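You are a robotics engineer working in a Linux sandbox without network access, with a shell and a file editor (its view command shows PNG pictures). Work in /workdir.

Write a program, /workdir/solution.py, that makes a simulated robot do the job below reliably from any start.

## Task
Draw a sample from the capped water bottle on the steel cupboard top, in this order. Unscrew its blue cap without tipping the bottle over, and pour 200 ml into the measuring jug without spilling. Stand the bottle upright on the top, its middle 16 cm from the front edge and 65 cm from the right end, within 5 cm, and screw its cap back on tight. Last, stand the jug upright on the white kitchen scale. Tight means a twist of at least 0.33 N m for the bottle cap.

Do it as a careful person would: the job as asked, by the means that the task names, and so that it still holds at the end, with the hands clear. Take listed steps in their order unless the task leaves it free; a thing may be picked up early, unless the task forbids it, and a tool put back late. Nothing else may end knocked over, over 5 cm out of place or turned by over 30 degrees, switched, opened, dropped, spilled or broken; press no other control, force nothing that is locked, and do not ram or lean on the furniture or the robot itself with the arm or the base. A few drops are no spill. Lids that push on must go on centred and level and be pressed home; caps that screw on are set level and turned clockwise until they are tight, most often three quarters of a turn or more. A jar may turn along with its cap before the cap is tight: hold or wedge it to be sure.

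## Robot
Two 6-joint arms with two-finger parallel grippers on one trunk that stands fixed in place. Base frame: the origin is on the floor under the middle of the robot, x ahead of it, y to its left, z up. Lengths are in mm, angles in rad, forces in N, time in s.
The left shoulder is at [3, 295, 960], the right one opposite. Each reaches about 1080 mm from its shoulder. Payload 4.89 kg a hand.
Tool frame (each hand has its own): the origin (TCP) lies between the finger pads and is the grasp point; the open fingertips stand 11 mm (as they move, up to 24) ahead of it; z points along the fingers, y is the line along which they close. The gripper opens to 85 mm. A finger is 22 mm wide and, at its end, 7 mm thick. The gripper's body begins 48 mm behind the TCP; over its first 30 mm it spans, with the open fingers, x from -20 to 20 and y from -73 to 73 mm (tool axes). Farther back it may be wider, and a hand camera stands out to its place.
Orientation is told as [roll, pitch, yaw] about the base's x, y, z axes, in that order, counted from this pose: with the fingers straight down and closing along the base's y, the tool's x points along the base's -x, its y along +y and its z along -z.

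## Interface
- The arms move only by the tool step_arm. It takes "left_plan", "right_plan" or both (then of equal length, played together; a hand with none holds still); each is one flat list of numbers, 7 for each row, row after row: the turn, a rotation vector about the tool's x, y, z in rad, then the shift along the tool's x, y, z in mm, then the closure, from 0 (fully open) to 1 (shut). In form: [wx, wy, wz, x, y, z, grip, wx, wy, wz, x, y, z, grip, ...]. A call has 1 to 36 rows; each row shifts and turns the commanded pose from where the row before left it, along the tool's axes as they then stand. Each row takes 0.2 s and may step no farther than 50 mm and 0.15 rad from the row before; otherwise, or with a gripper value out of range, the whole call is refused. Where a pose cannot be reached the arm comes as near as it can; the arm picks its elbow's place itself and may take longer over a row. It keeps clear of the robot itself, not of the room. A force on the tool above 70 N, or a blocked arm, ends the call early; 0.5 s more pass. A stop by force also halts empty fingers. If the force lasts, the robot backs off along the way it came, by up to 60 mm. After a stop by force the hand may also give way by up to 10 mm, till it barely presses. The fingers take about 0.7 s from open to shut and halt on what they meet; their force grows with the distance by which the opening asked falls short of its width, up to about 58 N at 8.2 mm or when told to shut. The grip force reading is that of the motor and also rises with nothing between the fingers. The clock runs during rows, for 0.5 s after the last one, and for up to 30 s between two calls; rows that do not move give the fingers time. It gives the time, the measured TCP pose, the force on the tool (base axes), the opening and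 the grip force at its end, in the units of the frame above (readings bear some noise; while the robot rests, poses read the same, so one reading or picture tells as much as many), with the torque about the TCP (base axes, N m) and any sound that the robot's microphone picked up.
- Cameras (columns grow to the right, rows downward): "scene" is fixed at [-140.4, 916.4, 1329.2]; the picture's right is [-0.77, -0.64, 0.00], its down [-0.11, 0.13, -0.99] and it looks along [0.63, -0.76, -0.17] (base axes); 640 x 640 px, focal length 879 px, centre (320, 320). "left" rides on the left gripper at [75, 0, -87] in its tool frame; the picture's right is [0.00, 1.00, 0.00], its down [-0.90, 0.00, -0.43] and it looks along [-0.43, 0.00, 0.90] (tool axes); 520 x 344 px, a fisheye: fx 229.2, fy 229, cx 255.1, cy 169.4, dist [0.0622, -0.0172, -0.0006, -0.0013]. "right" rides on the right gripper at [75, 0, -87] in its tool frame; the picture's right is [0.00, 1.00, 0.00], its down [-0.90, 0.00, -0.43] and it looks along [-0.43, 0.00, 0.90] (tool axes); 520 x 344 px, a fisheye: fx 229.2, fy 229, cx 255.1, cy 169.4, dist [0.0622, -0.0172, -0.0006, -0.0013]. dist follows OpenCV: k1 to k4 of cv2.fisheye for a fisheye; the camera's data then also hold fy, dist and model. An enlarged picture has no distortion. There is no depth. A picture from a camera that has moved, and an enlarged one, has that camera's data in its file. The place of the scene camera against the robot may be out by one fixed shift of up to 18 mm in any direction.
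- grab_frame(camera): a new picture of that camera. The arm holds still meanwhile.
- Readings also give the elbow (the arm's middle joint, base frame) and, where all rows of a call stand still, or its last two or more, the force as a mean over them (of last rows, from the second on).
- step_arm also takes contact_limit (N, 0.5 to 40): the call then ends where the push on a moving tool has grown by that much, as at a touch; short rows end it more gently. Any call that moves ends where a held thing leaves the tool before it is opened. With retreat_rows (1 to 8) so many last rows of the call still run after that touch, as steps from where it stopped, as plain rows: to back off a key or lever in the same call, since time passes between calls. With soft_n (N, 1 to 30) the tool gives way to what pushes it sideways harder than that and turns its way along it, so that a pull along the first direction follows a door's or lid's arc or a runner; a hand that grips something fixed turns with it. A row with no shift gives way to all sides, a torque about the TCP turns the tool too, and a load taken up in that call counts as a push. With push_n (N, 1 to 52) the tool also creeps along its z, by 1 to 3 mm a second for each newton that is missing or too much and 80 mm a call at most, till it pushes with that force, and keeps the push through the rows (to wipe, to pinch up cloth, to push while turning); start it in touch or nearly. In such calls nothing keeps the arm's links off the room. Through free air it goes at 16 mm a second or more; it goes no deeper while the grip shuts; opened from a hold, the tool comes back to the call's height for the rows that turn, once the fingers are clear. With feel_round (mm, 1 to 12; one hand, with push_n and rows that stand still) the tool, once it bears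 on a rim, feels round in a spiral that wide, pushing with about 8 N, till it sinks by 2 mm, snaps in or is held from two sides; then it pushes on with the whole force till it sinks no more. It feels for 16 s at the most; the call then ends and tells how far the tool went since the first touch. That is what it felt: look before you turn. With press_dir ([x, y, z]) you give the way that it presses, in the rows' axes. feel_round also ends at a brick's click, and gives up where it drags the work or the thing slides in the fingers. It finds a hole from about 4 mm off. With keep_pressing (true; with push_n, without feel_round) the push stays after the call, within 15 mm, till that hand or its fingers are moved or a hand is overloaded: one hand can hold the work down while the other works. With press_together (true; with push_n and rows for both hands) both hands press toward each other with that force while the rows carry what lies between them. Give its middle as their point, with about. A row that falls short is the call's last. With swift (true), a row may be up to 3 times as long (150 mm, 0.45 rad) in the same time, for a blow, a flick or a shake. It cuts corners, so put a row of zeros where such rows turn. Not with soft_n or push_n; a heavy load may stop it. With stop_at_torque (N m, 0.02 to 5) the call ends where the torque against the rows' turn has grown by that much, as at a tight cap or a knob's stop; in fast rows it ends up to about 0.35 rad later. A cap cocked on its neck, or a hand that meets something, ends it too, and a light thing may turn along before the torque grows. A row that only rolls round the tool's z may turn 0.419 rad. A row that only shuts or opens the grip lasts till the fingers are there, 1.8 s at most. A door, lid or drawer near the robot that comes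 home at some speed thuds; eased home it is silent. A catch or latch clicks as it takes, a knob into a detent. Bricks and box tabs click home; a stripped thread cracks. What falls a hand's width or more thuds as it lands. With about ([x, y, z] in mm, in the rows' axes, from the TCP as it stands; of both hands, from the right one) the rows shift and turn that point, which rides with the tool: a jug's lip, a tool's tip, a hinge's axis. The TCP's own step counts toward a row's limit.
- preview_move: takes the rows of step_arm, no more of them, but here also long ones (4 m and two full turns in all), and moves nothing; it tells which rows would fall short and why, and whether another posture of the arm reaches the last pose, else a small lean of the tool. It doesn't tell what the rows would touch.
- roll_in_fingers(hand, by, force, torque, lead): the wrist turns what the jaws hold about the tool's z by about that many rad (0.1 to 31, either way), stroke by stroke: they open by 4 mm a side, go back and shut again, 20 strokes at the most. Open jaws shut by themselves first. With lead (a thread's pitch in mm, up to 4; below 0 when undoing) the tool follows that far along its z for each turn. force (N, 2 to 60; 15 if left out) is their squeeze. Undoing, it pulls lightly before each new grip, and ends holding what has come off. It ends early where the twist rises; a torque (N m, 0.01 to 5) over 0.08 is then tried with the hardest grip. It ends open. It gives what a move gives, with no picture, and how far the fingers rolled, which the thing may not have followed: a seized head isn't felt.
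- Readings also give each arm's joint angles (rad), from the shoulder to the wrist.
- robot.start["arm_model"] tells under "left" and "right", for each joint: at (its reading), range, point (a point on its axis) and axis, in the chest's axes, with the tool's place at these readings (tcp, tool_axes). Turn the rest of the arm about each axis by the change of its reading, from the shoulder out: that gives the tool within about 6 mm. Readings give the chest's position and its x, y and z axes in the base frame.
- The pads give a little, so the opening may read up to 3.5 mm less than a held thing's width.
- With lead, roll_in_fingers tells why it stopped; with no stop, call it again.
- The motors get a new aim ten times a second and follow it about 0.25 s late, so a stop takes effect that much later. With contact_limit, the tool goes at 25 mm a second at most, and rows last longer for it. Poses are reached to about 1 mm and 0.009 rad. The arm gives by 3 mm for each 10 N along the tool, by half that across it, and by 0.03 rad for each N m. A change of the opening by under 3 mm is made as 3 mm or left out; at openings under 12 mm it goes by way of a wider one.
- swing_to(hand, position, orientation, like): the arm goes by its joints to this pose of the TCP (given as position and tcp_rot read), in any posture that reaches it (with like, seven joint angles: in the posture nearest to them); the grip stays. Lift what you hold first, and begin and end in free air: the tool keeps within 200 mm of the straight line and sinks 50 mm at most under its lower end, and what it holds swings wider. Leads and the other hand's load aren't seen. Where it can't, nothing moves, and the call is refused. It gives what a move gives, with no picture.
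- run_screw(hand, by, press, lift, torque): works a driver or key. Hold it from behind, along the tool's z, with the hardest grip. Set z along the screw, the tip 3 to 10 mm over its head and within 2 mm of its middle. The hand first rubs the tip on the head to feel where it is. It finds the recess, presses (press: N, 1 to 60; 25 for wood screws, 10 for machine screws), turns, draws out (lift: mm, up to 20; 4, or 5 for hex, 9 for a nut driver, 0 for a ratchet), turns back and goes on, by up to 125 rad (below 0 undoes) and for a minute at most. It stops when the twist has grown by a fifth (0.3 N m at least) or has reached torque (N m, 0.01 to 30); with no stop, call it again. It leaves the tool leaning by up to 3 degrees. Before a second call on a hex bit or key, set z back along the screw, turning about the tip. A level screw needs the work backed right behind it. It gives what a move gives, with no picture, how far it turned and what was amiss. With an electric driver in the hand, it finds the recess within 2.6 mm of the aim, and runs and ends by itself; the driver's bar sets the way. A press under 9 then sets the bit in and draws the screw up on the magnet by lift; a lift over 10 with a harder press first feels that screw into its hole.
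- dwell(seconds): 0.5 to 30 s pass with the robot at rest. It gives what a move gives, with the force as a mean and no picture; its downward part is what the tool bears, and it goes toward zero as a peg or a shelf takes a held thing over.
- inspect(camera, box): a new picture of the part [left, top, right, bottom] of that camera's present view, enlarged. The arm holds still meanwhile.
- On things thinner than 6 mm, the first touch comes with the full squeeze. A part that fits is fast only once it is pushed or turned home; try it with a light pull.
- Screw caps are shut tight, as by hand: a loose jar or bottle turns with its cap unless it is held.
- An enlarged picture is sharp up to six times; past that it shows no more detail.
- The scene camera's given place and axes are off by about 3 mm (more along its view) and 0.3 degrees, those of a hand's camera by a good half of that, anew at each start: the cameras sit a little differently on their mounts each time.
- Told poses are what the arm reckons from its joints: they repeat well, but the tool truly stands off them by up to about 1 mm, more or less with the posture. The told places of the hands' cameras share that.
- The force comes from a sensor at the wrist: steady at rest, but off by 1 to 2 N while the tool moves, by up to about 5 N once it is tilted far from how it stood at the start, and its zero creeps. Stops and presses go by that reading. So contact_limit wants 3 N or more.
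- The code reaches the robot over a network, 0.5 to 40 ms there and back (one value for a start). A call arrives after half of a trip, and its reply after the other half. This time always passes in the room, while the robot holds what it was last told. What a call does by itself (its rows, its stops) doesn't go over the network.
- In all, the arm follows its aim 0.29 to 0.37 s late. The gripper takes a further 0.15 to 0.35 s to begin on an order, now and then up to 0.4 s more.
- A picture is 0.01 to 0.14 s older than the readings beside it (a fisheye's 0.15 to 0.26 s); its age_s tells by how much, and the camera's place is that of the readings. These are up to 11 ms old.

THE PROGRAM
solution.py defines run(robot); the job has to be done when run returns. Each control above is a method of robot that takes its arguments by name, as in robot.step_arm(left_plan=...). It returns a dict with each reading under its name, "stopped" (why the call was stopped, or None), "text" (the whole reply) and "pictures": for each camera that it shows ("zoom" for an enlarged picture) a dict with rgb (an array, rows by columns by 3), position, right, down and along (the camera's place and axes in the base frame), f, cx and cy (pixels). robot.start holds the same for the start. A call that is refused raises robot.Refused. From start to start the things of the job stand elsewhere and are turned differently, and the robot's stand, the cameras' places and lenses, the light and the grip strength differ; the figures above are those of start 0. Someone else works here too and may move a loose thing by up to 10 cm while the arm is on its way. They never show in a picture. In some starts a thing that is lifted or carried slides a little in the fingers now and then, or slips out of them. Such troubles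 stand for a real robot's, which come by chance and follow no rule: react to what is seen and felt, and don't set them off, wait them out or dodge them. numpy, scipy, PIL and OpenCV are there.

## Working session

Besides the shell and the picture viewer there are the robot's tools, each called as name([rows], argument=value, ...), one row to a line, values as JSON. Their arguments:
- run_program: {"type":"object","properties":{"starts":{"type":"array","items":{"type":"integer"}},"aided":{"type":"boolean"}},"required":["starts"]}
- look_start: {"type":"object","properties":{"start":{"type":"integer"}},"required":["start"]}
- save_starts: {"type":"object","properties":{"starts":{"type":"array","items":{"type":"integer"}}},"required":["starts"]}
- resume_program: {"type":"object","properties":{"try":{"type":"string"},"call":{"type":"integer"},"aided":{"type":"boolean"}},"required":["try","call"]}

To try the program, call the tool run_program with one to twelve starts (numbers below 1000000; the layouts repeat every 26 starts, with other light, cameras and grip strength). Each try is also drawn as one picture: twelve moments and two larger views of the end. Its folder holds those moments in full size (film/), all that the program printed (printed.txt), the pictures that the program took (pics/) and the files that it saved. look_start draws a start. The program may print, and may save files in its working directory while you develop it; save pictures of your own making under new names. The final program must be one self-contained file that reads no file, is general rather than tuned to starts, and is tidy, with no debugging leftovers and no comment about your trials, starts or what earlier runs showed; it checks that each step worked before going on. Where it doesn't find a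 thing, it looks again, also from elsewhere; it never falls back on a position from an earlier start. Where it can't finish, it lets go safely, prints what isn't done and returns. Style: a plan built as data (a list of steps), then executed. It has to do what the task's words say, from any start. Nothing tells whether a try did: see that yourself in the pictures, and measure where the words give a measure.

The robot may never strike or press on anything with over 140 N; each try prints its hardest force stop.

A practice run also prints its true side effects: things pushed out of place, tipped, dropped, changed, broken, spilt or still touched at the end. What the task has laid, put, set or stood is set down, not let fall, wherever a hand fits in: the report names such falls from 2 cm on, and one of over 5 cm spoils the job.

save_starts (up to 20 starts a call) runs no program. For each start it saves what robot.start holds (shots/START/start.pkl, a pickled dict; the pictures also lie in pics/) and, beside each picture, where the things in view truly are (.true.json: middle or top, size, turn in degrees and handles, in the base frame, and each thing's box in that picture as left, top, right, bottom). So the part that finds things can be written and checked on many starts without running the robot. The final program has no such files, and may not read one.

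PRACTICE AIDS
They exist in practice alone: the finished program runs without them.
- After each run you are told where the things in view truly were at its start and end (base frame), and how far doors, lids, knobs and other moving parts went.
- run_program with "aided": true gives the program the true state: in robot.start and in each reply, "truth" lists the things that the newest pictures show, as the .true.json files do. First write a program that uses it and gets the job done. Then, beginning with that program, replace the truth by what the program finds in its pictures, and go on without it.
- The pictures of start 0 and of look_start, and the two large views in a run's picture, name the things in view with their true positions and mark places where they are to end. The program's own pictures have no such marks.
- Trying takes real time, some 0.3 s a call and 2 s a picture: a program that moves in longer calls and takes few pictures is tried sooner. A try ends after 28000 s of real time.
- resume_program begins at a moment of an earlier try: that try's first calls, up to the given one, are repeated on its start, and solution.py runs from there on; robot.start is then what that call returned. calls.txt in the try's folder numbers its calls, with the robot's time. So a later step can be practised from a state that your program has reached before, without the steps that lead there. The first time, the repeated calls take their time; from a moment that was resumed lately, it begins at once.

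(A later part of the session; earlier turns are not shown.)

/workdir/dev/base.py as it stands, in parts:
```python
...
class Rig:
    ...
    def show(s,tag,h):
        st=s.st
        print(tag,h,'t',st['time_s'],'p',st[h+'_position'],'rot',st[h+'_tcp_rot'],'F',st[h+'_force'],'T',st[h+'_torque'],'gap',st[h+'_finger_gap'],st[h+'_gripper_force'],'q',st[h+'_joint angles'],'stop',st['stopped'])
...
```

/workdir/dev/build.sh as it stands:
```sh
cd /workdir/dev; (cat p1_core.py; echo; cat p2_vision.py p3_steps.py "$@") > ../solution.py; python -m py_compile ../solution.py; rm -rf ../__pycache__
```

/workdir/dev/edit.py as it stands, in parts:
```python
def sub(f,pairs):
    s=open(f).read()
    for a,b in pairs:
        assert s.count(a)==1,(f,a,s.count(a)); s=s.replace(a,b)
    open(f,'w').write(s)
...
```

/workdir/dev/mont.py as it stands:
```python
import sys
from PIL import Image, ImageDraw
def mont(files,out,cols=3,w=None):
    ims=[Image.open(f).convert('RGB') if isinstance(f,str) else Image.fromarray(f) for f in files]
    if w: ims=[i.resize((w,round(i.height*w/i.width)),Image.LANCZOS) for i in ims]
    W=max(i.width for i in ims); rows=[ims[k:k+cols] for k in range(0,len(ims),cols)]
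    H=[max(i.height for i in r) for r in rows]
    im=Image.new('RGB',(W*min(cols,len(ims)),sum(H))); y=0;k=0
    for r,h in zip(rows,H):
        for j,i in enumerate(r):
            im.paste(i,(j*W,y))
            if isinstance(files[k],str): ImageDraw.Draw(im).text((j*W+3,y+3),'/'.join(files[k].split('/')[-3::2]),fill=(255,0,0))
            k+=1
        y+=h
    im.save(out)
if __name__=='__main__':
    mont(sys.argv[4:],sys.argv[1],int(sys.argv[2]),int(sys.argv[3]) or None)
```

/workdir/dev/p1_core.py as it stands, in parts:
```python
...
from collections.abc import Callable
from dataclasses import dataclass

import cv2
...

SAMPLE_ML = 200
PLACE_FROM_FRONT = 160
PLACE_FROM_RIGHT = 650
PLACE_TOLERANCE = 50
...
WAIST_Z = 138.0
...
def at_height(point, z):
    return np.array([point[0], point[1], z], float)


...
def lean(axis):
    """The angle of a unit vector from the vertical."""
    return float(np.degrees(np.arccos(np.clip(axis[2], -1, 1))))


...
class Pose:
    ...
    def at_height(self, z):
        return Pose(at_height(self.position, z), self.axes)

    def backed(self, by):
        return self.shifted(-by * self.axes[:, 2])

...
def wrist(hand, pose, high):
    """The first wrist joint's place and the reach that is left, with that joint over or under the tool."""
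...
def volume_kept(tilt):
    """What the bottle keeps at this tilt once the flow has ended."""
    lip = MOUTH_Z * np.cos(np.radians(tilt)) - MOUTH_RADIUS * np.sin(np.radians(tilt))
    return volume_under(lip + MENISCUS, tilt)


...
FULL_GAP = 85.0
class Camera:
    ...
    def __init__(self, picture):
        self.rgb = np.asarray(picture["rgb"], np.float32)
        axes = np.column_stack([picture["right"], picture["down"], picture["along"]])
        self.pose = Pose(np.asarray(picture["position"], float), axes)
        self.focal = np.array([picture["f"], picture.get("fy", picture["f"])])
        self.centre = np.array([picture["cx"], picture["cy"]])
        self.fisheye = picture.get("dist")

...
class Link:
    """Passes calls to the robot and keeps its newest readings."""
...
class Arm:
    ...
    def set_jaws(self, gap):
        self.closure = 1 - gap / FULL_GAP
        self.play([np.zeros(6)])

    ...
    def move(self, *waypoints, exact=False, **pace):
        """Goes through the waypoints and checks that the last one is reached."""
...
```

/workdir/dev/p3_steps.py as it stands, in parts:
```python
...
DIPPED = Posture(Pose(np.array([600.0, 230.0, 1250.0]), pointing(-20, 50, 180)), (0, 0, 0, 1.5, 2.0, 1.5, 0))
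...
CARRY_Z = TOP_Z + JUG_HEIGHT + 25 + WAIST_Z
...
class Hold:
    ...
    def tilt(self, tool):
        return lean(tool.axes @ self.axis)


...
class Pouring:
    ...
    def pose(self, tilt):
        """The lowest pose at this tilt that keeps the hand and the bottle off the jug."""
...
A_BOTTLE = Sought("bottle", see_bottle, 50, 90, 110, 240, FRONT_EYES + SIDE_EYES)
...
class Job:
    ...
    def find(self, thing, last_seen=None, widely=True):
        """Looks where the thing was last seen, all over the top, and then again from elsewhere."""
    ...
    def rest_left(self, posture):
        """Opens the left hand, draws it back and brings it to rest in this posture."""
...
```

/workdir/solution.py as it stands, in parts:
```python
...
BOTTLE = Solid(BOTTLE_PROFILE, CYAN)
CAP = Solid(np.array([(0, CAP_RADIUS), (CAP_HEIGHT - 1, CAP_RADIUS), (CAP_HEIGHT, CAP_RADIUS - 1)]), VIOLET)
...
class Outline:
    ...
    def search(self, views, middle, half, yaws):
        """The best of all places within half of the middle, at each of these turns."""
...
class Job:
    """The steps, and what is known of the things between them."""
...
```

```bash
cd /workdir/dev; sed -n 1,420p p3_steps.py
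```

```text
# ------------------------------------------------- poses and ways of the hands

@dataclass(frozen=True)
class Posture:
    """A resting pose of the left hand, with joint angles (rad) near those that it is to have there."""
    pose: Pose
    joints: tuple


LEVEL = Posture(Pose(np.array([490.0, 190.0, 1250.0]), pointing(-30)), (0, -0.4, 0, 2.0, 0, -1.0, 0))
DIPPED = Posture(Pose(np.array([600.0, 230.0, 1250.0]), pointing(-20, 50, 180)), (0, 0, 0, 1.5, 2.0, 1.5, 0))
RIGHT_PARK = Pose(np.array([470.0, -430.0, 1320.0]), pointing(0, 90, 180))

CARRY_Z = TOP_Z + JUG_HEIGHT + 25 + WAIST_Z
CARRY_TILT = 30.0
STEEP_TILT = 76.0
BOTTLE_GRIP_GAP = 46.0
BOTTLE_GRIP_FORCES = (23, 42)
FINGERTIPS = 23.0
OVER_BOTTLE = 280.0
CAP_SEAT_Z = 227.0
CAP_OPEN_GAP = 56.0
CAP_NEAR_GAP = 44.0
CAP_TWIST_NM = 0.5
RIM_OPEN_GAP = 40.0
RIM_GRIP_DEPTH = 8.0
JUG_LIFT = 40.0


def over_neck(foot, height, roll=0.0):
    """The right hand's pose with the fingers straight down, so high over a point."""
    return Pose(foot + UP * height, pointing(bearing(foot - ARM_BASES["right"]) - 10, 90, 180 + roll))


def right_slack(foot, height):
    return wrist("right", over_neck(foot, height), False)[1]


@dataclass(frozen=True)
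class Hold:
    """Where the held bottle's foot and axis lie in the tool's axes."""
    foot: np.ndarray
    axis: np.ndarray

    def body(self, tool):
        """The held bottle, which the jaws squeeze a little."""
        axes = tool.axes @ turn_onto(AHEAD, self.axis) @ np.column_stack([UP, np.cross(AHEAD, UP), AHEAD])
        return Body(tool.to_base(self.foot), axes, 0.89)

    def tool_pose(self, height, place, yaw, tilt=0.0, spin=0.0):
        """The tool pose that puts the point at this height of the bottle's axis at the place."""
        axes = turn(heading(yaw), tilt) @ pointing(yaw + spin) @ turn_onto(self.axis, AHEAD)
        return Pose(place - axes @ (self.foot + height * self.axis), axes)

    def balls(self, tool):
        """Balls that cover the bottle and the hand."""
        bottle = bottle_balls(tool.to_base(self.foot), tool.axes @ self.axis)
        return np.vstack([bottle, hand_balls("left", tool, True, 50)])

    def tilt(self, tool):
        return lean(tool.axes @ self.axis)


PLAIN_HOLD = Hold(-WAIST_Z * AHEAD, AHEAD)


def waist_grasp(foot, jug):
    """The level grasp of a bottle standing there that best avoids the jug, and the room that it leaves."""
    def room(yaw):
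        grasp = PLAIN_HOLD.tool_pose(0, foot, yaw)
        return min(clearance(hand_balls("left", grasp.backed(back), True, FULL_GAP), jug_posts(jug))
                   for back in (0, 50, 100, 150))
    yaw = max(range(-50, 21, 5), key=lambda yaw: min(room(yaw), 50) - 0.2 * abs(yaw + 30))
    return PLAIN_HOLD.tool_pose(0, foot, yaw), room(yaw)


@dataclass(frozen=True)
class Pouring:
    """A way to tilt the held bottle with its mouth over the jug."""
    hold: Hold
    jug: Standing
    yaw: float
    spin: float
    short: float

    def pose(self, tilt):
        """The lowest pose at this tilt that keeps the hand and the bottle off the jug."""
        short = self.short + np.interp(tilt, [CARRY_TILT, CARRY_TILT + 12], [40, 0])
        aim = self.jug.foot - short * heading(bearing(self.jug.foot - ARM_BASES["left"]))
        aim = aim - 6 * np.cross(heading(self.yaw), UP)
        tool = self.hold.tool_pose(MOUTH_Z, aim + UP * (JUG_HEIGHT + 35), self.yaw, tilt, self.spin)
        balls, raised = self.hold.balls(tool), 0
        while clearance(balls + [0, 0, raised, 0], jug_posts(self.jug)) < 13:
            raised += 2
        return tool.raised(raised)

    def merit(self):
        poses = [self.pose(CARRY_TILT).at_height(CARRY_Z), self.pose(45), self.pose(86)]
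        slack = min(wrist("left", pose, True)[1] for pose in poses)
        return (3 * min(slack, 20) - 0.3 * poses[-1].position[2] - 0.5 * self.spin - 0.7 * self.short
                - 0.3 * abs(self.yaw + 10))


def best_pouring(hold, jug):
    ways = itertools.product(range(-40, 21, 10), (0, 12, 24), (0, 15))
    return max((Pouring(hold, jug, *way) for way in ways), key=Pouring.merit)


def rim_grasp(jug, bottle):
    """The pinch of the jug's wall that is in reach and best avoids the spout, the handle and the bottle."""
    def grasp(angle, side, dip):
        axes = turn(np.cross(UP, heading(angle)), 2.4) @ pointing(angle + side, dip, 180)
        return Pose(jug.foot + (JUG_RIM_RADIUS - 1) * heading(angle) + UP * (JUG_HEIGHT - RIM_GRIP_DEPTH), axes)

    def merit(choice):
        angle, side, dip = choice
        pose = grasp(*choice)
        from_handle = abs(wrapped(angle - jug.yaw))
        slack = min(wrist("left", pose.raised(up), False)[1] for up in (0, 50))
        balls = hand_balls("left", pose, False, RIM_OPEN_GAP, fingers=False)
        room = min(clearance(balls[1:], jug_posts(jug)), clearance(balls, bottle_posts(bottle)) - 15)
        return (4 * min(slack, 15) + 3 * min(room, 12) + 2 * min(from_handle - 40, 130 - from_handle, 8)
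                - 0.25 * abs(wrapped(angle + side + 20)) - 0.4 * abs(dip - 55))
    choices = [(angle, side, dip) for angle in range(0, 360, 10) for side in (-90, 90)
               for dip in (70, 55, 45, 36, 28) if -100 <= wrapped(angle + side) <= 50]
    return grasp(*max(choices, key=merit))


# ------------------------------------------------------------- where to look

@dataclass(frozen=True)
class Sought:
    """How to look for a thing: its finder with the marks of a faint and a clear sighting, and the close-ups."""
    name: str
    see: Callable
    faint: float
    clear: float
    height: float
    radius: float
    eyes: tuple


SIDE_EYES = ((-260, -235, 460), (-160, -330, 490))
FRONT_EYES = ((-200, -60, 490), (-280, -150, 500))
A_BOTTLE = Sought("bottle", see_bottle, 50, 90, 110, 240, FRONT_EYES + SIDE_EYES)
A_JUG = Sought("jug", see_jug, 0.26, 0.42, 110, 190, SIDE_EYES + FRONT_EYES)
A_SCALE = Sought("scale", see_scale, 0.47, 0.58, 40, 240, SIDE_EYES + FRONT_EYES)
A_CAP = Sought("cap", spot_loose_cap, 0.08, 0.12, 0, 200, ((-130, 0, 450), *SIDE_EYES))
SEARCH_PLACES = [np.array([x, y, TOP_Z]) for y in (-40, 190, -270) for x in (900, 700)]


# -------------------------------------------------------------------- the job

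class Job:
    """The steps, and what is known of the things between them."""

    def __init__(self, robot):
        self.link = Link(robot)
        self.left = Arm(self.link, "left")
        self.right = Arm(self.link, "right")
        self.posture = None
        self.corner = self.bottle = self.cap = self.jug = self.scale = None
        self.hold = PLAIN_HOLD
        self.mouth = None
        self.pinch = None
        self.filling = None
        self.poured = 0.0

    @property
    def holds_bottle(self):
        return self.posture is LEVEL and self.left.grips(40, 60)

    @property
    def holds_jug(self):
        return self.posture is DIPPED and self.left.grips(2, 14)

    @property
    def holds_cap(self):
        return self.right.grips(27, 35)

    @property
    def place(self):
        return self.corner.pose.to_base([PLACE_FROM_FRONT, PLACE_FROM_RIGHT, 0])

    # looking

    def look_from(self, eye, thing, place):
        target = place + UP * thing.height
        if stopped := self.right.travel(self.right.viewing(at_height(place, TOP_Z) + eye, target)):
            raise Trouble(f"the right hand was held up: {stopped}")
        return self.right.close_up(target, thing.radius)

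    def find(self, thing, last_seen=None, widely=True):
        """Looks where the thing was last seen, all over the top, and then again from elsewhere."""
        places = ([last_seen.foot] if last_seen else []) + (SEARCH_PLACES if widely else [])
        for eye, place in itertools.product(thing.eyes if widely else thing.eyes[:2], places):
            found, strength = thing.see(self.look_from(eye, thing, place), place)
            if strength > thing.faint and apart(found.foot, place) > 30 and widely:
                found, strength = thing.see(self.look_from(eye, thing, found.foot), found.foot)
            expected = last_seen and apart(found.foot, last_seen.foot) < 10
            if strength > (thing.faint if expected else thing.clear):
                return found
        raise Trouble(f"the {thing.name} is not to be seen")

    def jug_has_moved(self):
        """Looks at the jug again while the left hand is close to it."""
        before, seen = self.jug, self.find(A_JUG, self.jug, widely=False)
        moved = apart(before.foot, seen.foot) > 10
        self.jug = seen if moved else Standing(seen.foot, before.yaw)
        return moved

    def find_corner(self):
        for shift in ((0, 0, 0), (-40, -100, 40), (40, 60, 80)):
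            self.right.move(RIGHT_PARK.shifted(shift))
            if corner := see_corner(self.right.picture(), np.array([600.0, -750.0, TOP_Z])):
                return corner
        raise Trouble("the corner of the top is not to be seen")

    def survey(self):
        self.corner = self.find_corner()
        self.rest_left(LEVEL)
        self.jug = self.find(A_JUG)
        self.scale = self.find(A_SCALE)
        self.bottle = self.find(A_BOTTLE)

    # moving the empty hands

    def rest_left(self, posture):
        """Opens the left hand, draws it back and brings it to rest in this posture."""
        if self.posture is LEVEL and self.left.pose.position[2] < CARRY_Z - 20:
            self.left.set_jaws(FULL_GAP)
            self.left.move(self.left.pose.backed(120), speed=70)
        if self.posture is DIPPED and self.left.gap < RIM_OPEN_GAP - 3:
            self.left.set_jaws(RIM_OPEN_GAP)
        if self.posture and self.left.miss(self.posture.pose)[0] > 10:
            risen = self.left.pose.raised(45)
            self.left.travel(risen, speed=60)
            self.left.move(risen.shifted(-70 * AHEAD).at_height(self.posture.pose.position[2]), self.posture.pose)
        if posture is not self.posture:
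            self.left.swing(posture.pose, posture.joints)
            self.posture = posture

    def unroll_right(self):
        angle = np.degrees(self.right.reading("joint angles")[-1])
        self.right.move(self.right.pose.rolled(-angle / 2), self.right.pose.rolled(-angle), spin=40)

    def raise_right(self):
        if self.right.pose.position[2] < TOP_Z + OVER_BOTTLE - 5:
            self.right.travel(self.right.pose.raised(25), speed=40)
            self.right.travel(self.right.pose.at_height(TOP_Z + OVER_BOTTLE), speed=90)

    def park_right(self):
        self.raise_right()
        self.right.move(RIGHT_PARK)

    # the bottle

    def sight_bottle(self, axes, back):
        """The left camera's picture of the bottle from so far back, or None if the bottle has moved."""
        self.left.move(Pose(self.bottle.foot + UP * WAIST_Z, axes).backed(back), speed=90)
        picture = self.left.picture()
        seen, outline = see_bottle(picture, self.bottle.foot)
        if outline < A_BOTTLE.clear:
            raise Trouble("the bottle is not where it was")
        moved, self.bottle = apart(seen.foot, self.bottle.foot) > 12, seen
        return None if moved else picture

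    def take_bottle(self):
        if self.holds_bottle:
            return
        self.rest_left(LEVEL)
        self.left.set_jaws(FULL_GAP)
        self.bottle = self.find(A_BOTTLE, self.bottle)
        self.park_right()
        for _ in range(5):
            grasp, _ = waist_grasp(self.bottle.foot, self.jug)
            self.left.move(grasp.backed(150).at_height(self.left.pose.position[2]))
            far = self.sight_bottle(grasp.axes, 150)
            near = far and self.sight_bottle(grasp.axes, 65)
            if near:
                break
            self.left.move(self.left.pose.backed(60), speed=90)
        else:
            raise Trouble("the bottle keeps moving")
        self.filling = self.filling or see_filling([far, near], self.bottle)
        if not self.filling or self.filling < SAMPLE_ML:
            raise Trouble("not enough water is to be seen in the bottle")
        self.grip_bottle(grasp.axes)

    def grip_bottle(self, axes):
        """Grips the standing bottle's waist, a little further round if the pads have met its ribs."""
        for swivel in (0, 8, -8):
            if swivel:
                self.left.set_jaws(70)
            self.left.move(Pose(self.bottle.foot + UP * WAIST_Z, turn(UP, swivel) @ axes), speed=40, exact=True)
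            self.left.set_jaws(BOTTLE_GRIP_GAP)
            if self.left.grip_force < BOTTLE_GRIP_FORCES[1]:
                break
        self.hold = PLAIN_HOLD
        self.adjust_grip()
        self.measure_hold()
        self.bottle = Standing(at_height(self.left.pose.to_base(self.hold.foot), TOP_Z))

    def adjust_grip(self):
        """Sets a squeeze that holds the thin bottle firmly and does not crush it."""
        least, most = BOTTLE_GRIP_FORCES
        for _ in range(2):
            if not least <= self.left.grip_force <= most:
                self.left.set_jaws(FULL_GAP * (1 - self.left.closure) + (3 if self.left.grip_force > most else -3))
        if not self.holds_bottle:
            raise Trouble("the left hand has no hold of the bottle")

    def measure_hold(self):
        tool = self.left.pose
        body, outline = BOTTLE.fit([self.left.picture()], self.hold.body(tool), (6, 2, 6, 3, 3, 0.05), 10)
        if outline < 100 or not self.holds_bottle:
            raise Trouble("the bottle is not in the left hand")
        self.hold = Hold(tool.to_local(body.position), body.axes[:, 2] @ tool.axes)

    def lift_bottle(self):
        self.adjust_grip()
        self.left.move(self.left.pose.raised(15), speed=25)
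        self.measure_hold()

    @property
    def bottle_stands(self):
        return self.left.pose.to_base(self.hold.foot)[2] < TOP_Z + 6

    def move_bottle(self, foot):
        """Carries the held bottle to this spot, sets it down by feel and grips it afresh."""
        if self.bottle_stands:
            self.lift_bottle()
        grasp, _ = waist_grasp(foot, self.jug)
        yaw = bearing(grasp.axes[:, 2])
        over = self.hold.tool_pose(0, foot, yaw).at_height(self.left.pose.position[2])
        if any(clearance(self.hold.balls(self.left.pose.toward(over, part)), jug_posts(self.jug)) < 8
               for part in np.linspace(0.1, 1, 10)):
            self.left.move(self.left.pose.at_height(CARRY_Z), speed=80)
        self.left.move(over.at_height(self.left.pose.position[2]), speed=80, spin=15)
        self.left.move(self.hold.tool_pose(0, foot + UP * 18, yaw), speed=80)
        self.measure_hold()
        down = self.hold.tool_pose(0, foot, yaw)
        self.left.move(down.raised(7), speed=30, exact=True)
        if not self.left.feel(down.raised(-8), 4):
            raise Trouble("the bottle did not meet the top")
        self.bottle = Standing(at_height(self.left.pose.to_base(self.hold.foot), TOP_Z))
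        self.left.set_jaws(70)
        self.grip_bottle(grasp.axes)

    def room_at(self, foot):
        """How well a spot suits the bottle: clear of the jug, and with its neck in the right hand's reach."""
        room = min(waist_grasp(foot, self.jug)[1], clearance(bottle_balls(foot, UP), jug_posts(self.jug)))
        return min(room, 15) + min(right_slack(foot, OVER_BOTTLE + 15), 15)

    def bring_bottle_into_reach(self):
        if right_slack(self.bottle.foot, OVER_BOTTLE + 15) > 3:
            return
        spots = [spot for spot in self.corner.pose.to_base(grid(np.array([160, 740, 0]), 60, 20))
                 if apart(spot, self.place) > PLACE_TOLERANCE + 20]
        self.move_bottle(max(spots, key=lambda spot: self.room_at(spot) - 0.1 * apart(spot, self.bottle.foot)))

    def stand_bottle(self):
        self.park_right()
        spots = grid(self.place, 20, 20)
        self.move_bottle(max(spots, key=lambda spot: self.room_at(spot) - 0.2 * apart(spot, self.place)))
        if apart(self.bottle.foot, self.place) > PLACE_TOLERANCE - 10:
            raise Trouble("the bottle stands off its place")

    def let_go_of_bottle(self):
        self.park_right()
        self.left.set_jaws(FULL_GAP)
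        self.left.move(self.left.pose.backed(120), speed=70)
        self.rest_left(DIPPED)
        self.check_bottle()

    def check_bottle(self):
        self.bottle = self.find(A_BOTTLE, self.bottle)
        if apart(self.bottle.foot, self.place) > PLACE_TOLERANCE - 5:
            raise Trouble("the bottle stands off its place")

    # pouring

    def bring_bottle_to_jug(self):
        self.jug = self.find(A_JUG, self.jug)
        for _ in range(4):
            self.park_right()
            if self.bottle_stands:
                self.lift_bottle()
            ready = best_pouring(self.hold, self.jug).pose(CARRY_TILT)
            self.left.move(self.left.pose.at_height(CARRY_Z), speed=80)
            self.left.move(ready.at_height(CARRY_Z), speed=80, spin=12)
            self.measure_hold()
            if not self.jug_has_moved():
                return best_pouring(self.hold, self.jug)
        raise Trouble("the jug keeps moving")

    def tilt_bottle(self, way, tilt, spin):
        now = way.hold.tilt(self.left.pose)
        tilts = np.linspace(now, tilt, int(abs(tilt - now) / 4) + 2)[1:]
        self.left.move(*map(way.pose, tilts), speed=50, spin=spin)

    def measure_sample(self):
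        """The volume in the jug as the right hand sees it from where it is, or None."""
        picture = self.right.close_up(self.jug.foot + UP * 85, 135)
        jug, strength = see_jug(picture, self.jug.foot)
        if strength > A_JUG.clear and apart(jug.foot, self.jug.foot) > 20:
            raise Trouble("the jug has moved")
        return see_sample(picture, jug if strength > A_JUG.clear else self.jug)

    def pour_by_stages(self, way):
        """Each tilt is reckoned from the bottle's shape; the level in the jug corrects it and ends the last."""
        surplus = 0.0
        for goal in (SAMPLE_ML - 85, SAMPLE_ML - 28, SAMPLE_ML + 4, SAMPLE_ML + 8, SAMPLE_ML + 12):
            if self.poured > goal - 8:
                continue
            self.tilt_bottle(way, tilt_keeping(self.filling - goal + surplus), 0.8)
            for seconds in (0.5, 0.5, 1, 1.5, 2, 2) if goal > SAMPLE_ML else (9,):
                self.link.call("dwell", seconds=seconds)
```

```bash
cd /workdir/dev; sed -n 421,900p p3_steps.py; echo ------; cat dbg.py; echo -----; cat log.py; echo ----; cat rep.py; cat edit.py
```

```text
                seen = self.measure_sample()
                self.poured = seen or self.poured
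                if self.poured > SAMPLE_ML - 4:
                    return
            reckoned = self.filling - volume_kept(way.hold.tilt(self.left.pose))
            self.poured = seen or reckoned + surplus
            surplus = self.poured - reckoned

    def pour(self):
        way = self.bring_bottle_to_jug()
        self.left.move(way.pose(CARRY_TILT), speed=50, spin=12)
        try:
            self.tilt_bottle(way, 45, 8)
            self.tilt_bottle(way, min(STEEP_TILT, tilt_keeping(self.filling - 90)), 3)
            self.measure_hold()
            way = replace(way, hold=self.hold)
            self.pour_by_stages(way)
        finally:
            self.tilt_bottle(way, CARRY_TILT, 14)
            self.left.move(self.left.pose.at_height(CARRY_Z), speed=60)
        self.poured = self.measure_sample() or self.poured
        print(f"The jug holds {self.poured:.0f} ml.")
        if self.poured < SAMPLE_ML - SAMPLE_TOLERANCE:
            raise Trouble("the jug holds too little")
        if self.poured > SAMPLE_ML + SAMPLE_TOLERANCE:
            self.faults.append(f"keep the sample to {SAMPLE_ML} ml")

    # the cap

    def neck_views(self):
        """Two close-ups of the bottle's neck from opposite sides, each with the tool's axes."""
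        foot, views = self.bottle.foot, []
        over = over_neck(foot, OVER_BOTTLE + 15)
        self.raise_right()
        self.right.set_jaws(CAP_OPEN_GAP)
        self.right.move(over)
        for roll in (-90, 90):
            self.right.move(over, over.rolled(roll))
            views.append((self.right.close_up(foot + UP * MOUTH_Z, 45), self.right.pose.axes))
        self.right.move(over)
        return views

    def find_cap_on_neck(self):
        """The middle of the open end of the cap on the bottle, or None; the first look also trues up the camera."""
        views = self.neck_views()
        shut = Pose(self.bottle.foot + UP * (CAP_TOP_Z - CAP_HEIGHT), np.eye(3))
        caps = [see_cap(picture, shut, (10, 10, 5, *PLUMB)) for picture, _ in views]
        if not all(caps):
            return None
        middle = np.mean([cap.position for cap in caps], 0)
        if self.cap is None:
            middle[2] = shut.position[2]
            self.right.mount_error = np.mean([(cap.position - middle) @ axes for cap, (_, axes) in zip(caps, views)], 0)
        self.cap = Standing(at_height(middle, TOP_Z))
        return middle

    def roll_cap(self, way, torque):
        """Turns the cap stroke by stroke (way 1 shuts, -1 opens); returns why that ended and the angle (rad)."""
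        rolled = 0.0
        for _ in range(2):
            reply = self.link.call("roll_in_fingers", hand="right", by=15 * way, force=30, lead=CAP_LEAD * way,
                                   torque=torque)
            rolled += abs(reply["fingers rolled"])
            if reply["stopped"]:
                break
        return reply["stopped"] or "it turns on and on", rolled

    def unscrew_cap(self):
        cap = self.find_cap_on_neck()
        if cap is None and self.cap is None:
            raise Trouble("no cap is to be seen on the bottle")
        if cap is None:
            return
        self.adjust_grip()
        grip = over_neck(cap, FINGERTIPS - 1)
        self.right.move(grip.raised(35), exact=True)
        self.right.move(grip, speed=30, exact=True)
        ended, _ = self.roll_cap(-1, 1.5)
        if "come off" not in ended:
            self.right.set_jaws(CAP_OPEN_GAP)
            raise Trouble(f"the cap has not come off: {ended}")
        self.right.closure = 1.0
        self.right.move(self.right.pose.at_height(TOP_Z + OVER_BOTTLE), speed=30)
        if not self.holds_cap:
            raise Trouble("the cap is not in the right hand")

    def cap_spot(self):
        """A spot to the right of the bottle's place that is in reach and leaves the hand room."""
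        posts = bottle_posts(self.bottle) + bottle_posts(Standing(self.place)) + jug_posts(self.jug)

        def merit(spot):
            room = clearance(hand_balls("right", over_neck(spot, FINGERTIPS), False, CAP_OPEN_GAP), posts)
            return min(room, 30) + 3 * min(right_slack(spot, OVER_BOTTLE), 10)
        return max(self.corner.pose.to_base([(x, 540, 0) for x in range(240, 90, -10)]), key=merit)

    def lay_cap_aside(self):
        if not self.holds_cap:
            return
        self.raise_right()
        self.unroll_right()
        self.cap = Standing(self.cap_spot())
        down = over_neck(self.cap.foot, FINGERTIPS)
        self.right.move(down.at_height(TOP_Z + OVER_BOTTLE), speed=80)
        self.right.move(down.raised(14), speed=80)
        if not self.right.feel(down.raised(-8), 4):
            raise Trouble("the cap did not meet the top")
        self.right.set_jaws(CAP_OPEN_GAP)
        self.right.move(down.raised(60), speed=60)
        _, contrast = spot_loose_cap(self.right.close_up(self.cap.foot, 90), self.cap.foot)
        self.raise_right()
        if contrast < A_CAP.faint:
            raise Trouble("the cap does not lie where it was put")

    def find_mouth(self):
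        pictures = [picture for picture, _ in self.neck_views()]
        held = self.hold.body(self.left.pose)
        guess = Body(at_height(held.position, TOP_Z), held.axes, held.squeeze)
        body, outline = BOTTLE.fit(pictures, guess, (5, 5, 1, 1, 1, 0.04), 6)
        if outline < 25:
            raise Trouble("the bottle's mouth is not to be seen")
        return at_height(body.to_base(UP * MOUTH_Z), TOP_Z)

    def pick_up_cap(self):
        self.cap = self.find(A_CAP, self.cap)
        foot = self.cap.foot
        self.right.move(over_neck(foot, OVER_BOTTLE))
        self.right.move(over_neck(foot, 90), speed=90)
        cap = see_cap(self.right.close_up(foot + UP * 7, 50), Pose(foot, np.eye(3)), (10, 10, 0.3, *PLUMB))
        if not cap:
            raise Trouble("the cap is not where it was")
        foot = at_height(cap.position, TOP_Z)
        self.right.move(over_neck(foot, 50), exact=True)
        self.right.move(over_neck(foot, FINGERTIPS + 2), speed=30, exact=True)
        self.right.set_jaws(0)
        if not self.holds_cap:
            raise Trouble("the fingers have missed the cap")
        self.raise_right()

    def seating_pose(self):
        """The right hand's pose that sets the held cap level on the neck, from a look at the cap."""
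        tool = self.right.pose
        guess = Pose(tool.to_base([0, 0, FINGERTIPS + 1]), tool.axes @ turn(AHEAD, 180))
        cap = see_cap(self.right.close_up(tool.to_base([0, 0, 25]), 45), guess, (4, 2, 4, 0.5, 5))
        if not cap or not self.holds_cap:
            raise Trouble("the cap is not in the right hand")
        axes = over_neck(self.mouth, 0).axes
        if lean(cap.axes[:, 2]) > 2.5:
            axes = axes @ turn_onto(cap.axes[:, 2] @ tool.axes, -UP)
        middle = tool.to_local(cap.to_base(UP * CAP_HEIGHT / 2))
        return Pose(self.mouth + UP * (CAP_SEAT_Z + CAP_HEIGHT / 2) - axes @ middle, axes)

    def set_cap_on(self):
        self.mouth = self.find_mouth()
        self.pick_up_cap()
        for _ in range(2):
            self.right.move(over_neck(self.mouth, OVER_BOTTLE - 10), speed=60)
            seat = self.seating_pose()
            self.right.move(seat.raised(14), speed=30, exact=True)
            touched = self.right.feel(seat.raised(-5), 5)
            if touched and self.right.pose.position[2] > seat.position[2] + 4:
                self.right.play([np.zeros(6)] * 3, push_n=8, feel_round=3)
            if touched and self.holds_cap and self.right.pose.position[2] < seat.position[2] + 4:
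                self.right.set_jaws(CAP_NEAR_GAP)
                return
            self.right.move(self.right.pose.raised(12), speed=30)
        raise Trouble("the cap does not go over the neck")

    def twist_borne(self):
        """Turns the clamped cap on by small steps, and tells the twist that it then bears."""
        self.right.set_jaws(CAP_NEAR_GAP)
        self.unroll_right()
        at_rest = self.right.reading("torque")[2]
        self.right.set_jaws(0)
        twist = 0.0
        for _ in range(12):
            if twist > CAP_TWIST_NM or not self.holds_cap:
                break
            self.right.play([[0, 0, 0.06, 0, 0, 0], np.zeros(6), np.zeros(6)])
            twist = max(twist, self.right.reading("torque")[2] - at_rest)
        self.right.set_jaws(CAP_OPEN_GAP)
        return twist

    def screw_cap_tight(self):
        self.adjust_grip()
        self.right.move(over_neck(self.mouth, CAP_SEAT_Z + FINGERTIPS - 1), speed=20, exact=True)
        _, rolled = self.roll_cap(1, CAP_TWIST_NM + 0.05)
        twist = self.twist_borne()
        self.raise_right()
        shut = Pose(self.mouth + UP * (CAP_TOP_Z - CAP_HEIGHT), np.eye(3))
        cap = see_cap(self.right.close_up(shut.position + UP * 7, 45), shut, (2, 2, 5, 5, 5))
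        if not cap or rolled < np.pi or cap.position[2] > shut.position[2] + 3 or lean(cap.axes[:, 2]) > 6:
            raise Trouble("the cap does not sit down on its thread")
        print(f"The cap bears {twist:.2f} N m.")
        if twist < TIGHT_NM + 0.08:
            raise Trouble("the cap is not tight")

    # the jug

    def find_jug(self):
        """Finds the jug on the top or on the scale."""
        self.jug = self.find(A_JUG, self.jug)
        level = TOP_Z + SCALE_HEIGHT * (apart(self.jug.foot, self.scale.foot) < SCALE_WIDTH / 2)
        if level != self.jug.foot[2]:
            self.jug = self.find(A_JUG, Standing(at_height(self.jug.foot, level)), widely=False)

    def take_jug(self):
        self.rest_left(DIPPED)
        self.left.set_jaws(RIM_OPEN_GAP)
        self.scale = self.find(A_SCALE, self.scale)
        for _ in range(4):
            self.find_jug()
            grasp = rim_grasp(self.jug, self.bottle)
            self.left.move(grasp.raised(110).shifted(-60 * heading(bearing(grasp.position - ARM_BASES["left"]))))
            self.left.move(grasp.raised(45), speed=80)
            if not self.jug_has_moved():
                break
            self.rest_left(DIPPED)
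        else:
            raise Trouble("the jug keeps moving")
        if self.left.feel(grasp, 5, speed=20):
            raise Trouble("a finger has met the jug's rim")
        self.left.set_jaws(0)
        self.pinch = grasp
        if not self.holds_jug:
            raise Trouble("the fingers have missed the jug's wall")

    def set_jug_down(self, down):
        self.left.move(down.at_height(self.left.pose.position[2]), speed=60, spin=15)
        if not self.left.feel(down.raised(-12), 4):
            raise Trouble("the jug has met nothing to stand on")
        self.left.set_jaws(RIM_OPEN_GAP)
        self.rest_left(DIPPED)

    def stand_jug_on_scale(self):
        lifted = self.pinch.raised(JUG_LIFT)
        axes = turn(UP, wrapped(-20 - bearing(self.pinch.axes[:, 2]))) @ self.pinch.axes

        def on_pan():
            return Pose(self.scale.foot + UP * SCALE_HEIGHT - axes @ self.pinch.to_local(self.jug.foot), axes)
        over = on_pan().at_height(lifted.position[2])
        self.left.move(lifted, speed=30)
        self.left.move(lifted.shifted((over.position - lifted.position) / 3), over, speed=60, spin=15)
        self.scale = self.find(A_SCALE, self.scale, widely=False)
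        if not self.holds_jug:
            raise Trouble("the jug is not in the left hand")
        self.set_jug_down(on_pan())
        self.jug = Standing(self.scale.foot + UP * SCALE_HEIGHT)
        self.find_jug()
        if np.abs(self.scale.pose.to_local(self.jug.foot)[:2]).max() > PAN_HALF_WIDTH - JUG_FOOT_RADIUS + 8:
            raise Trouble("the jug stands off the middle of the pan")

    # ending, in order or after trouble

    def clear_hands(self):
        self.check_bottle()
        self.park_right()

    def clear_right(self):
        self.lay_cap_aside()
        self.right.set_jaws(CAP_OPEN_GAP)
        self.raise_right()
        self.unroll_right()
        self.park_right()

    def clear_left(self):
        """Sets down what the left hand carries, or draws it back empty; a standing bottle stays held."""
        if self.holds_jug:
            self.set_jug_down(self.pinch)
        elif not self.holds_bottle:
            self.rest_left(self.posture or LEVEL)
        elif not self.bottle_stands:
            self.move_bottle(self.bottle.foot)

    def release_standing_bottle(self):
        if self.holds_bottle and self.bottle_stands:
            self.rest_left(LEVEL)


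# ------------------------------------------------------------------- the plan

@dataclass(frozen=True)
class Step:
    """An action that checks its own result, and the actions that restore its footing before a new try."""
    what: str
    action: Callable
    remedy: tuple = ()


TRIES = 3
OPEN_AGAIN = (Job.take_bottle, Job.unscrew_cap, Job.lay_cap_aside)
PLAN = [
    Step("find the things on the top", Job.survey),
    Step("take hold of the bottle", Job.take_bottle),
    Step("bring the bottle within the right hand's reach", Job.bring_bottle_into_reach, (Job.take_bottle,)),
    Step("unscrew the cap", Job.unscrew_cap, (Job.take_bottle,)),
    Step("lay the cap aside", Job.lay_cap_aside, (Job.take_bottle, Job.unscrew_cap)),
    Step(f"pour {SAMPLE_ML} ml into the jug", Job.pour, (Job.take_bottle,)),
    Step("stand the bottle on its place", Job.stand_bottle, (Job.take_bottle,)),
    Step("set the cap on the bottle", Job.set_cap_on, OPEN_AGAIN),
    Step("screw the cap tight", Job.screw_cap_tight, (*OPEN_AGAIN, Job.set_cap_on)),
    Step("let go of the bottle", Job.let_go_of_bottle, (Job.take_bottle, Job.stand_bottle)),
    Step("take hold of the jug", Job.take_jug),
    Step("stand the jug on the scale", Job.stand_jug_on_scale, (Job.take_jug,)),
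    Step("clear the hands", Job.clear_hands),
]


def make_safe(job, *actions):
    for action in actions:
        try:
            action(job)
        except Trouble as trouble:
            print(f"Trouble while clearing the hands: {trouble}.")


def carry_out(job, step):
    """Tries a step till it has worked; tells whether it did."""
    for attempt in range(TRIES):
        try:
            for action in (*step.remedy, step.action) if attempt else (step.action,):
                action(job)
            return True
        except Trouble as trouble:
            print(f"Trouble while trying to {step.what}: {trouble}.")
            make_safe(job, Job.clear_right, Job.clear_left)
    return False


def run(robot):
    job = Job(robot)
    to_do = list(PLAN)
    while to_do and carry_out(job, to_do[0]):
        to_do.pop(0)
    make_safe(job, Job.release_standing_bottle)
    not_done = job.faults + [step.what for step in to_do]
    print(f"Not done: {'; '.join(not_done)}." if not_done else "The job is done.")
------

# ---- development prints
def _spy(owner,name,show):
    f=getattr(owner,name) if not isinstance(owner,dict) else owner[name]
    def g(*a,**k):
        r=f(*a,**k)
        try: print('   ',name,show(r,*a))
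        except Exception as e: print('   spy',name,e)
        return r
    if isinstance(owner,dict): owner[name]=g
    else: setattr(owner,name,g)
_r=lambda v,n=1: np.round(np.asarray(v,float),n).tolist()
def _who(): return '/'.join(f.name for f in __import__('traceback').extract_stack()[-8:-3] if f.name not in('g','run','carry_out','<listcomp>','<module>'))
for _n in ('JUG_RIM','SCALE_EDGE','TOP_CORNER'): _spy(globals()[_n],'find',lambda r,*a,n=_n:(n,_r(r[0].foot),round(r[0].yaw),round(r[1],2)))
_spy(CAP,'fit',lambda r,*a:('CAP',_r(r[0].position),round(lean(r[0].axes[:,2]),1),round(r[1])))
_spy(Job,'find',lambda r,j,t,*a:(t.name,_r(r.foot)))
_spy(Job,'measure_hold',lambda r,j:(_r(j.hold.foot+WAIST_Z*j.hold.axis),_r(j.hold.axis[1:]*57.3),j.left.gap,j.left.grip_force))
_spy(Job,'measure_sample',lambda r,j:(round(r,1),'tilt',round(j.hold.tilt(j.left.pose),2),'reckoned',round(j.filling-volume_kept(j.hold.tilt(j.left.pose)),1),'V0',round(j.filling)))
_spy(Job,'find_mouth',lambda r,j:(_r(r),_r(j.bottle.foot)))
_spy(Job,'find_cap_on_neck',lambda r,j:(r,_r(j.right.mount_error)))
_spy(Job,'roll_cap',lambda r,j,*a:(r,_r(j.right.pose.position),j.left.grip_force))
_spy(Job,'seating_pose',lambda r,j:_r(r.position))
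_spy(Arm,'feel',lambda r,a,t,*b:(a.name,r,_r(a.pose.position)))
_spy(globals(),'best_pouring',lambda r,*a:(r.yaw,r.spin,r.short,[round(wrist('left',p,True)[1]) for p in (r.pose(30).at_height(CARRY_Z),r.pose(45),r.pose(86))]))
_co=carry_out
def carry_out(job,step):
    print('==',step.what,job.link.readings['time_s'],'call',_N[0]); return _co(job,step)
_N=[0]; _c2=Link.call
def _count(self,c,**k):
    _N[0]+=1; return _c2(self,c,**k)
Link.call=_count
_run0=run
def run(robot):
    _run0(robot)
    robot.inspect(camera='scene',box=[0,330,310,640])
-----

# ---- development logging
import json as _json, sys as _sys
_T={}; _LOG=open('log.jsonl','w'); _call=Link.call
def _logged(self,control,**k):
    r=_call(self,control,**k)
    for t in (r.get('truth') or []): _T[t['name']]=t
    f=_sys._getframe(1); st=[]
    while f:
        st.append(f'{f.f_code.co_name}:{f.f_lineno}'); f=f.f_back
        if f and f.f_code.co_name=='run': break
    rec={a:b for a,b in r.items() if a not in('text','pictures','arm_model') and 'chest' not in a and not isinstance(b,dict)}
    rec.update(control=control,stack=st[::-1],args={a:b for a,b in k.items() if 'plan' not in a},pics=list(r.get('pictures') or []))
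    rec['extra']=[l for l in r['text'].split('\n') if not l.startswith(('left_','right_','chest','time_s','left joints','right joints','taken')) and 'it has an f' not in l]
    _LOG.write(_json.dumps(rec,default=lambda o:np.asarray(o).tolist())+'\n'); _LOG.flush()
    return r
Link.call=_logged
----
import sys,glob,re
from mont import mont
from PIL import Image
import numpy as np
ds=sorted(glob.glob(f'/workdir/runs/{int(sys.argv[1]):03d}_*'),key=lambda d:int(d.split('start')[-1])); ims=[]
from PIL import ImageDraw
for d in ds:
    L=open(d+'/dbg.txt').read().split('\n')
    print(d.split('/')[-1],'V0',*set(re.findall(r"'V0', (\d+)",'\n'.join(L))),' '.join('%s/%.0f'%(a,float(b)) for a,b in re.findall(r"measure_sample \(\(?([\w.]+)\)?, 'tilt', [\d.]+, 'reckoned', \(?([-\d.]+)",'\n'.join(L))))
    im=Image.open(sorted(glob.glob(d+'/pics/*.png'))[-1]).convert('RGB').crop((60,180,560,560)); ImageDraw.Draw(im).text((3,3),d.split('/')[-1],fill=(255,0,0),font_size=28); ims.append(np.array(im))
mont(ims,'/tmp/a.png',4,340)
def sub(f,pairs):
    s=open(f).read()
    for a,b in pairs:
        assert s.count(a)==1,(f,a,s.count(a)); s=s.replace(a,b)
    open(f,'w').write(s)
def between(f,a,b,new):
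    s=open(f).read(); assert s.count(a)==1,(a,s.count(a)); i=s.index(a); j=s.index(b,i+1) if b else len(s)
    open(f,'w').write(s[:i]+new+s[j:])
```

```bash
cd /workdir/dev; cp p3_steps.py p3_steps_v3.py; cat > /tmp/e.py <<'EOF'
import sys; sys.path.insert(0,'/workdir/dev')
from edit import *
sub('p3_steps.py',[
("outline < 100 or","outline < 40 or"),
("        self.poured = 0.0\n","        self.poured = 0.0\n        self.faults = []\n"),
("(5, 5, 1, 1, 1, 0.04), 6)","(8, 8, 1, 1, 1, 0.04), 10)"),
("        self.left.set_jaws(FULL_GAP)\n        self.left.move(self.left.pose.backed(120), speed=70)\n        self.rest_left(DIPPED)\n","        self.rest_left(DIPPED)\n"),
("        self.bottle = self.find(A_BOTTLE)\n",""),
])
sub('p1_core.py',[("import dataclass\n","import dataclass, replace\n"),("SAMPLE_ML = 200\n","SAMPLE_ML = 200\nSAMPLE_TOLERANCE = 15\n")])
EOF
python /tmp/e.py
cat > dbg.py <<'EOF'

# ---- development prints
import builtins as _b
_D=open('dbg.txt','w')
def print(*a):
    s=' '.join(map(str,a)).replace('np.float64','').replace('np.float32','')
    _D.write(s+'\n'); _D.flush()
    if not s.startswith((' ','==')): _b.print(s)
def _spy(owner,name,show):
    f=getattr(owner,name) if not isinstance(owner,dict) else owner[name]
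    def g(*a,**k):
        r=f(*a,**k)
        try: print('   ',name,show(r,*a))
        except Exception as e: print('   spy',name,e)
        return r
    if isinstance(owner,dict): owner[name]=g
    else: setattr(owner,name,g)
_r=lambda v,n=1: np.round(np.asarray(v,float),n).tolist()
for _n in ('JUG_RIM','SCALE_EDGE','TOP_CORNER'): _spy(globals()[_n],'find',lambda r,*a,n=_n:(n,_r(r[0].foot),round(r[0].yaw),round(r[1],2)))
_spy(CAP,'fit',lambda r,*a:('CAP',_r(r[0].position),round(lean(r[0].axes[:,2]),1),round(r[1])))
_spy(BOTTLE,'fit',lambda r,*a:('BOTTLE',_r(r[0].position),round(lean(r[0].axes[:,2]),1),round(r[1])))
_spy(Job,'find',lambda r,j,t,*a:(t.name,_r(r.foot)))
_spy(Job,'measure_hold',lambda r,j:(_r(j.hold.foot+WAIST_Z*j.hold.axis),_r(j.hold.axis[1:]*57.3),j.left.gap,j.left.grip_force))
_spy(Job,'measure_sample',lambda r,j:(r and round(r,1),'tilt',round(j.hold.tilt(j.left.pose),2),'reckoned',round(j.filling-volume_kept(j.hold.tilt(j.left.pose)),1),'V0',round(j.filling)))
_spy(Job,'find_mouth',lambda r,j:(_r(r),_r(j.bottle.foot)))
_spy(Job,'find_cap_on_neck',lambda r,j:(r,_r(j.right.mount_error)))
_spy(Job,'roll_cap',lambda r,j,*a:(r,_r(j.right.pose.position),j.left.grip_force))
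_spy(Job,'seating_pose',lambda r,j:_r(r.position))
_spy(Arm,'feel',lambda r,a,t,*b:(a.name,r,_r(a.pose.position)))
_spy(globals(),'best_pouring',lambda r,*a:(r.yaw,r.spin,r.short,[round(wrist('left',p,True)[1]) for p in (r.pose(30).at_height(CARRY_Z),r.pose(45),r.pose(86))]))
_co=carry_out
def carry_out(job,step):
    print('==',step.what,job.link.readings['time_s'],'call',_N[0]); return _co(job,step)
_N=[0]; _c2=Link.call
def _count(self,c,**k):
    _N[0]+=1; return _c2(self,c,**k)
Link.call=_count
_run0=run
def run(robot):
    _run0(robot)
    robot.inspect(camera='scene',box=[0,330,310,640])
EOF
sh build.sh log.py dbg.py; python -m pyflakes ../solution.py; ls ../runs/022_start16; cat ../runs/022_start16/printed.txt | head -80
```

```text
calls.txt
film
film.png
log.jsonl
pics
printed.txt
solution.py
== find the things on the top 0.0 call 0
    find ('TOP_CORNER', [540.9, -798.8, 900.0], 0, np.float64(0.89))
    find ('JUG_RIM', [1010.1, -22.4, 900.0], -117, np.float64(0.29))
    find ('JUG_RIM', [1010.8, -23.5, 900.0], 76, np.float64(0.69))
    find ('jug', [1010.8, -23.5, 900.0])
    find ('SCALE_EDGE', [998.0, 34.0, 900.0], 84, np.float64(0.35))
    find ('SCALE_EDGE', [648.0, 2.2, 900.0], -89, np.float64(0.39))
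    find ('SCALE_EDGE', [1012.2, 334.5, 900.0], -89, np.float64(0.38))
    find ('SCALE_EDGE', [659.4, 208.6, 900.0], 0, np.float64(0.92))
    find ('SCALE_EDGE', [659.9, 208.5, 900.0], 0, np.float64(0.92))
    find ('scale', [659.9, 190.5, 900.0])
    find ('bottle', [762.2, -88.3, 900.0])
== take hold of the bottle 26.3 call 22
    find ('bottle', [763.5, -87.8, 900.0])
    measure_hold ([-1.5, 0.7, 2.5], [0.1, 0.4], 48.3, 26.5)
== bring the bottle within the right hand's reach 47.2 call 37
    measure_hold ([-1.6, 0.9, 3.0], [0.1, 0.4], 48.3, 26.1)
    measure_hold ([-1.3, 0.8, 2.7], [0.0, 0.5], 48.3, 25.8)
    feel ('left', True, [719.4, -76.5, 1037.9])
    measure_hold ([-1.8, 0.9, 1.1], [-0.1, 0.4], 48.1, 27.2)
== unscrew the cap 59.0 call 49
    fit ('CAP', [717.2, -82.4, 1120.1], 0.0, 108)
    fit ('CAP', [723.4, -81.4, 1119.3], 0.0, 108)
    find_cap_on_neck (array([ 720.33629943,  -81.90140312, 1123.        ]), [-0.5, 3.1, 3.3])
    roll_cap (('it has come off its thread and is still held', 8.901), [722.0, -81.1, 1155.0], 25.3)
== lay the cap aside 126.8 call 62
Trouble while trying to lay the cap aside: what the right hand held has slipped.
    fit ('CAP', [724.2, -85.5, 1121.2], 0.0, 10)
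    fit ('CAP', [717.0, -77.6, 1122.5], 0.0, 7)
    find_cap_on_neck (None, [-0.5, 3.1, 3.3])
== pour 200 ml into the jug 165.6 call 77
    find ('JUG_RIM', [1012.4, -26.2, 900.0], 77, np.float64(0.71))
    find ('jug', [1012.4, -26.2, 900.0])
    measure_hold ([-1.4, 1.1, 1.5], [-0.3, 0.9], 48.1, 25.3)
    best_pouring (-20, 24, 15, [17, 18, 42])
    measure_hold ([-1.5, 1.6, 0.1], [-0.7, -0.8], 48.1, 24.8)
    find ('JUG_RIM', [1014.4, -25.6, 900.0], 77, np.float64(0.8))
    find ('jug', [1014.4, -25.6, 900.0])
    best_pouring (-20, 24, 15, [9, 11, 39])
    measure_hold ([-1.8, 1.7, -0.3], [-0.6, -1.5], 48.1, 24.9)
Traceback (most recent call last):
  File "solution.py", line 1570, in run
    _run0(robot)
    ~~~~~^^^^^^^
  File "solution.py", line 1515, in run
    while to_do and carry_out(job, to_do[0]):
                    ~~~~~~~~~^^^^^^^^^^^^^^^
  File "solution.py", line 1563, in carry_out
    print('==',step.what,job.link.readings['time_s'],'call',_N[0]); return _co(job,step)
                                                                           ~~~^^^^^^^^^^
  File "solution.py", line 1504, in carry_out
    action(job)
    ~~~~~~^^^^^
  File "solution.py", line 1199, in pour
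    way = replace(way, hold=self.hold)
          ^^^^^^^
NameError: name 'replace' is not defined
python3.13: No module named pyflakes
```

```bash
cd /workdir/dev; cat > chk.py <<'EOF'
"""undefined / unused global names, attribute checks, line lengths"""
import ast,sys,builtins,symtable,re
f=sys.argv[1] if len(sys.argv)>1 else '/workdir/solution.py'
src=open(f).read(); top=symtable.symtable(src,f,'exec')
defined={s.get_name() for s in top.get_symbols() if s.is_assigned() or s.is_imported() or s.is_namespace()}
used=set()
def walk(t):
    for s in t.get_symbols():
        if s.is_referenced() and (s.is_global() or t is top): used.add(s.get_name())
        if t is not top and t.get_type()=='function' and s.is_local() and not s.is_referenced() and not s.get_name().startswith(('_','.')) and not any(s.get_name() in [x.get_name() for x in c.get_symbols()] for c in t.get_children()): print('unused local',t.get_name(),s.get_name())
    for c in t.get_children(): walk(c)
walk(top)
print('undefined',sorted(u for u in used-defined if not hasattr(builtins,u)))
print('unused',sorted(defined-used-{'run'}))
tree=ast.parse(src)
for c in [n for n in tree.body if isinstance(n,ast.ClassDef)]:
    own={n.name for n in c.body if isinstance(n,ast.FunctionDef)}|{n.target.id for n in c.body if isinstance(n,ast.AnnAssign)}|{t.id for n in c.body if isinstance(n,ast.Assign) for t in n.targets}
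    own|={n.attr for n in ast.walk(c) if isinstance(n,ast.Attribute) and isinstance(n.ctx,ast.Store)}
    for n in ast.walk(c):
        if isinstance(n,ast.Attribute) and isinstance(n.value,ast.Name) and n.value.id=='self' and n.attr not in own: print('no attr',c.name,n.attr)
    for n in c.body:
        if isinstance(n,ast.FunctionDef) and not n.name.startswith('__') and not re.search(r'\.'+n.name+r'\b',src): print('unused method',c.name,n.name)
    if c.name=='Job':
        for m in set(re.findall(r'Job\.(\w+)',src)):
            if m not in own: print('no Job.',m)
print('long',[i+1 for i,l in enumerate(src.split('\n')) if len(l)>120])
EOF
python chk.py
```

```text
unused local jug_posts top
unused local level_of tilt
unused local travel speed
unused local travel spin
unused local travel pose_at
unused local dark_surround on
unused local strength points
unused local see_filling bottle
unused local lambda a
unused local lambda a
unused local lambda a
unused local lambda j
unused local lambda a
unused local lambda r
unused local lambda a
unused local lambda j
unused local lambda t
unused local lambda b
unused local lambda a
undefined []
unused ['TOP_DEPTH', 'level_of']
long [642, 674, 1530, 1531, 1532, 1554, 1558, 1559, 1565]
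```

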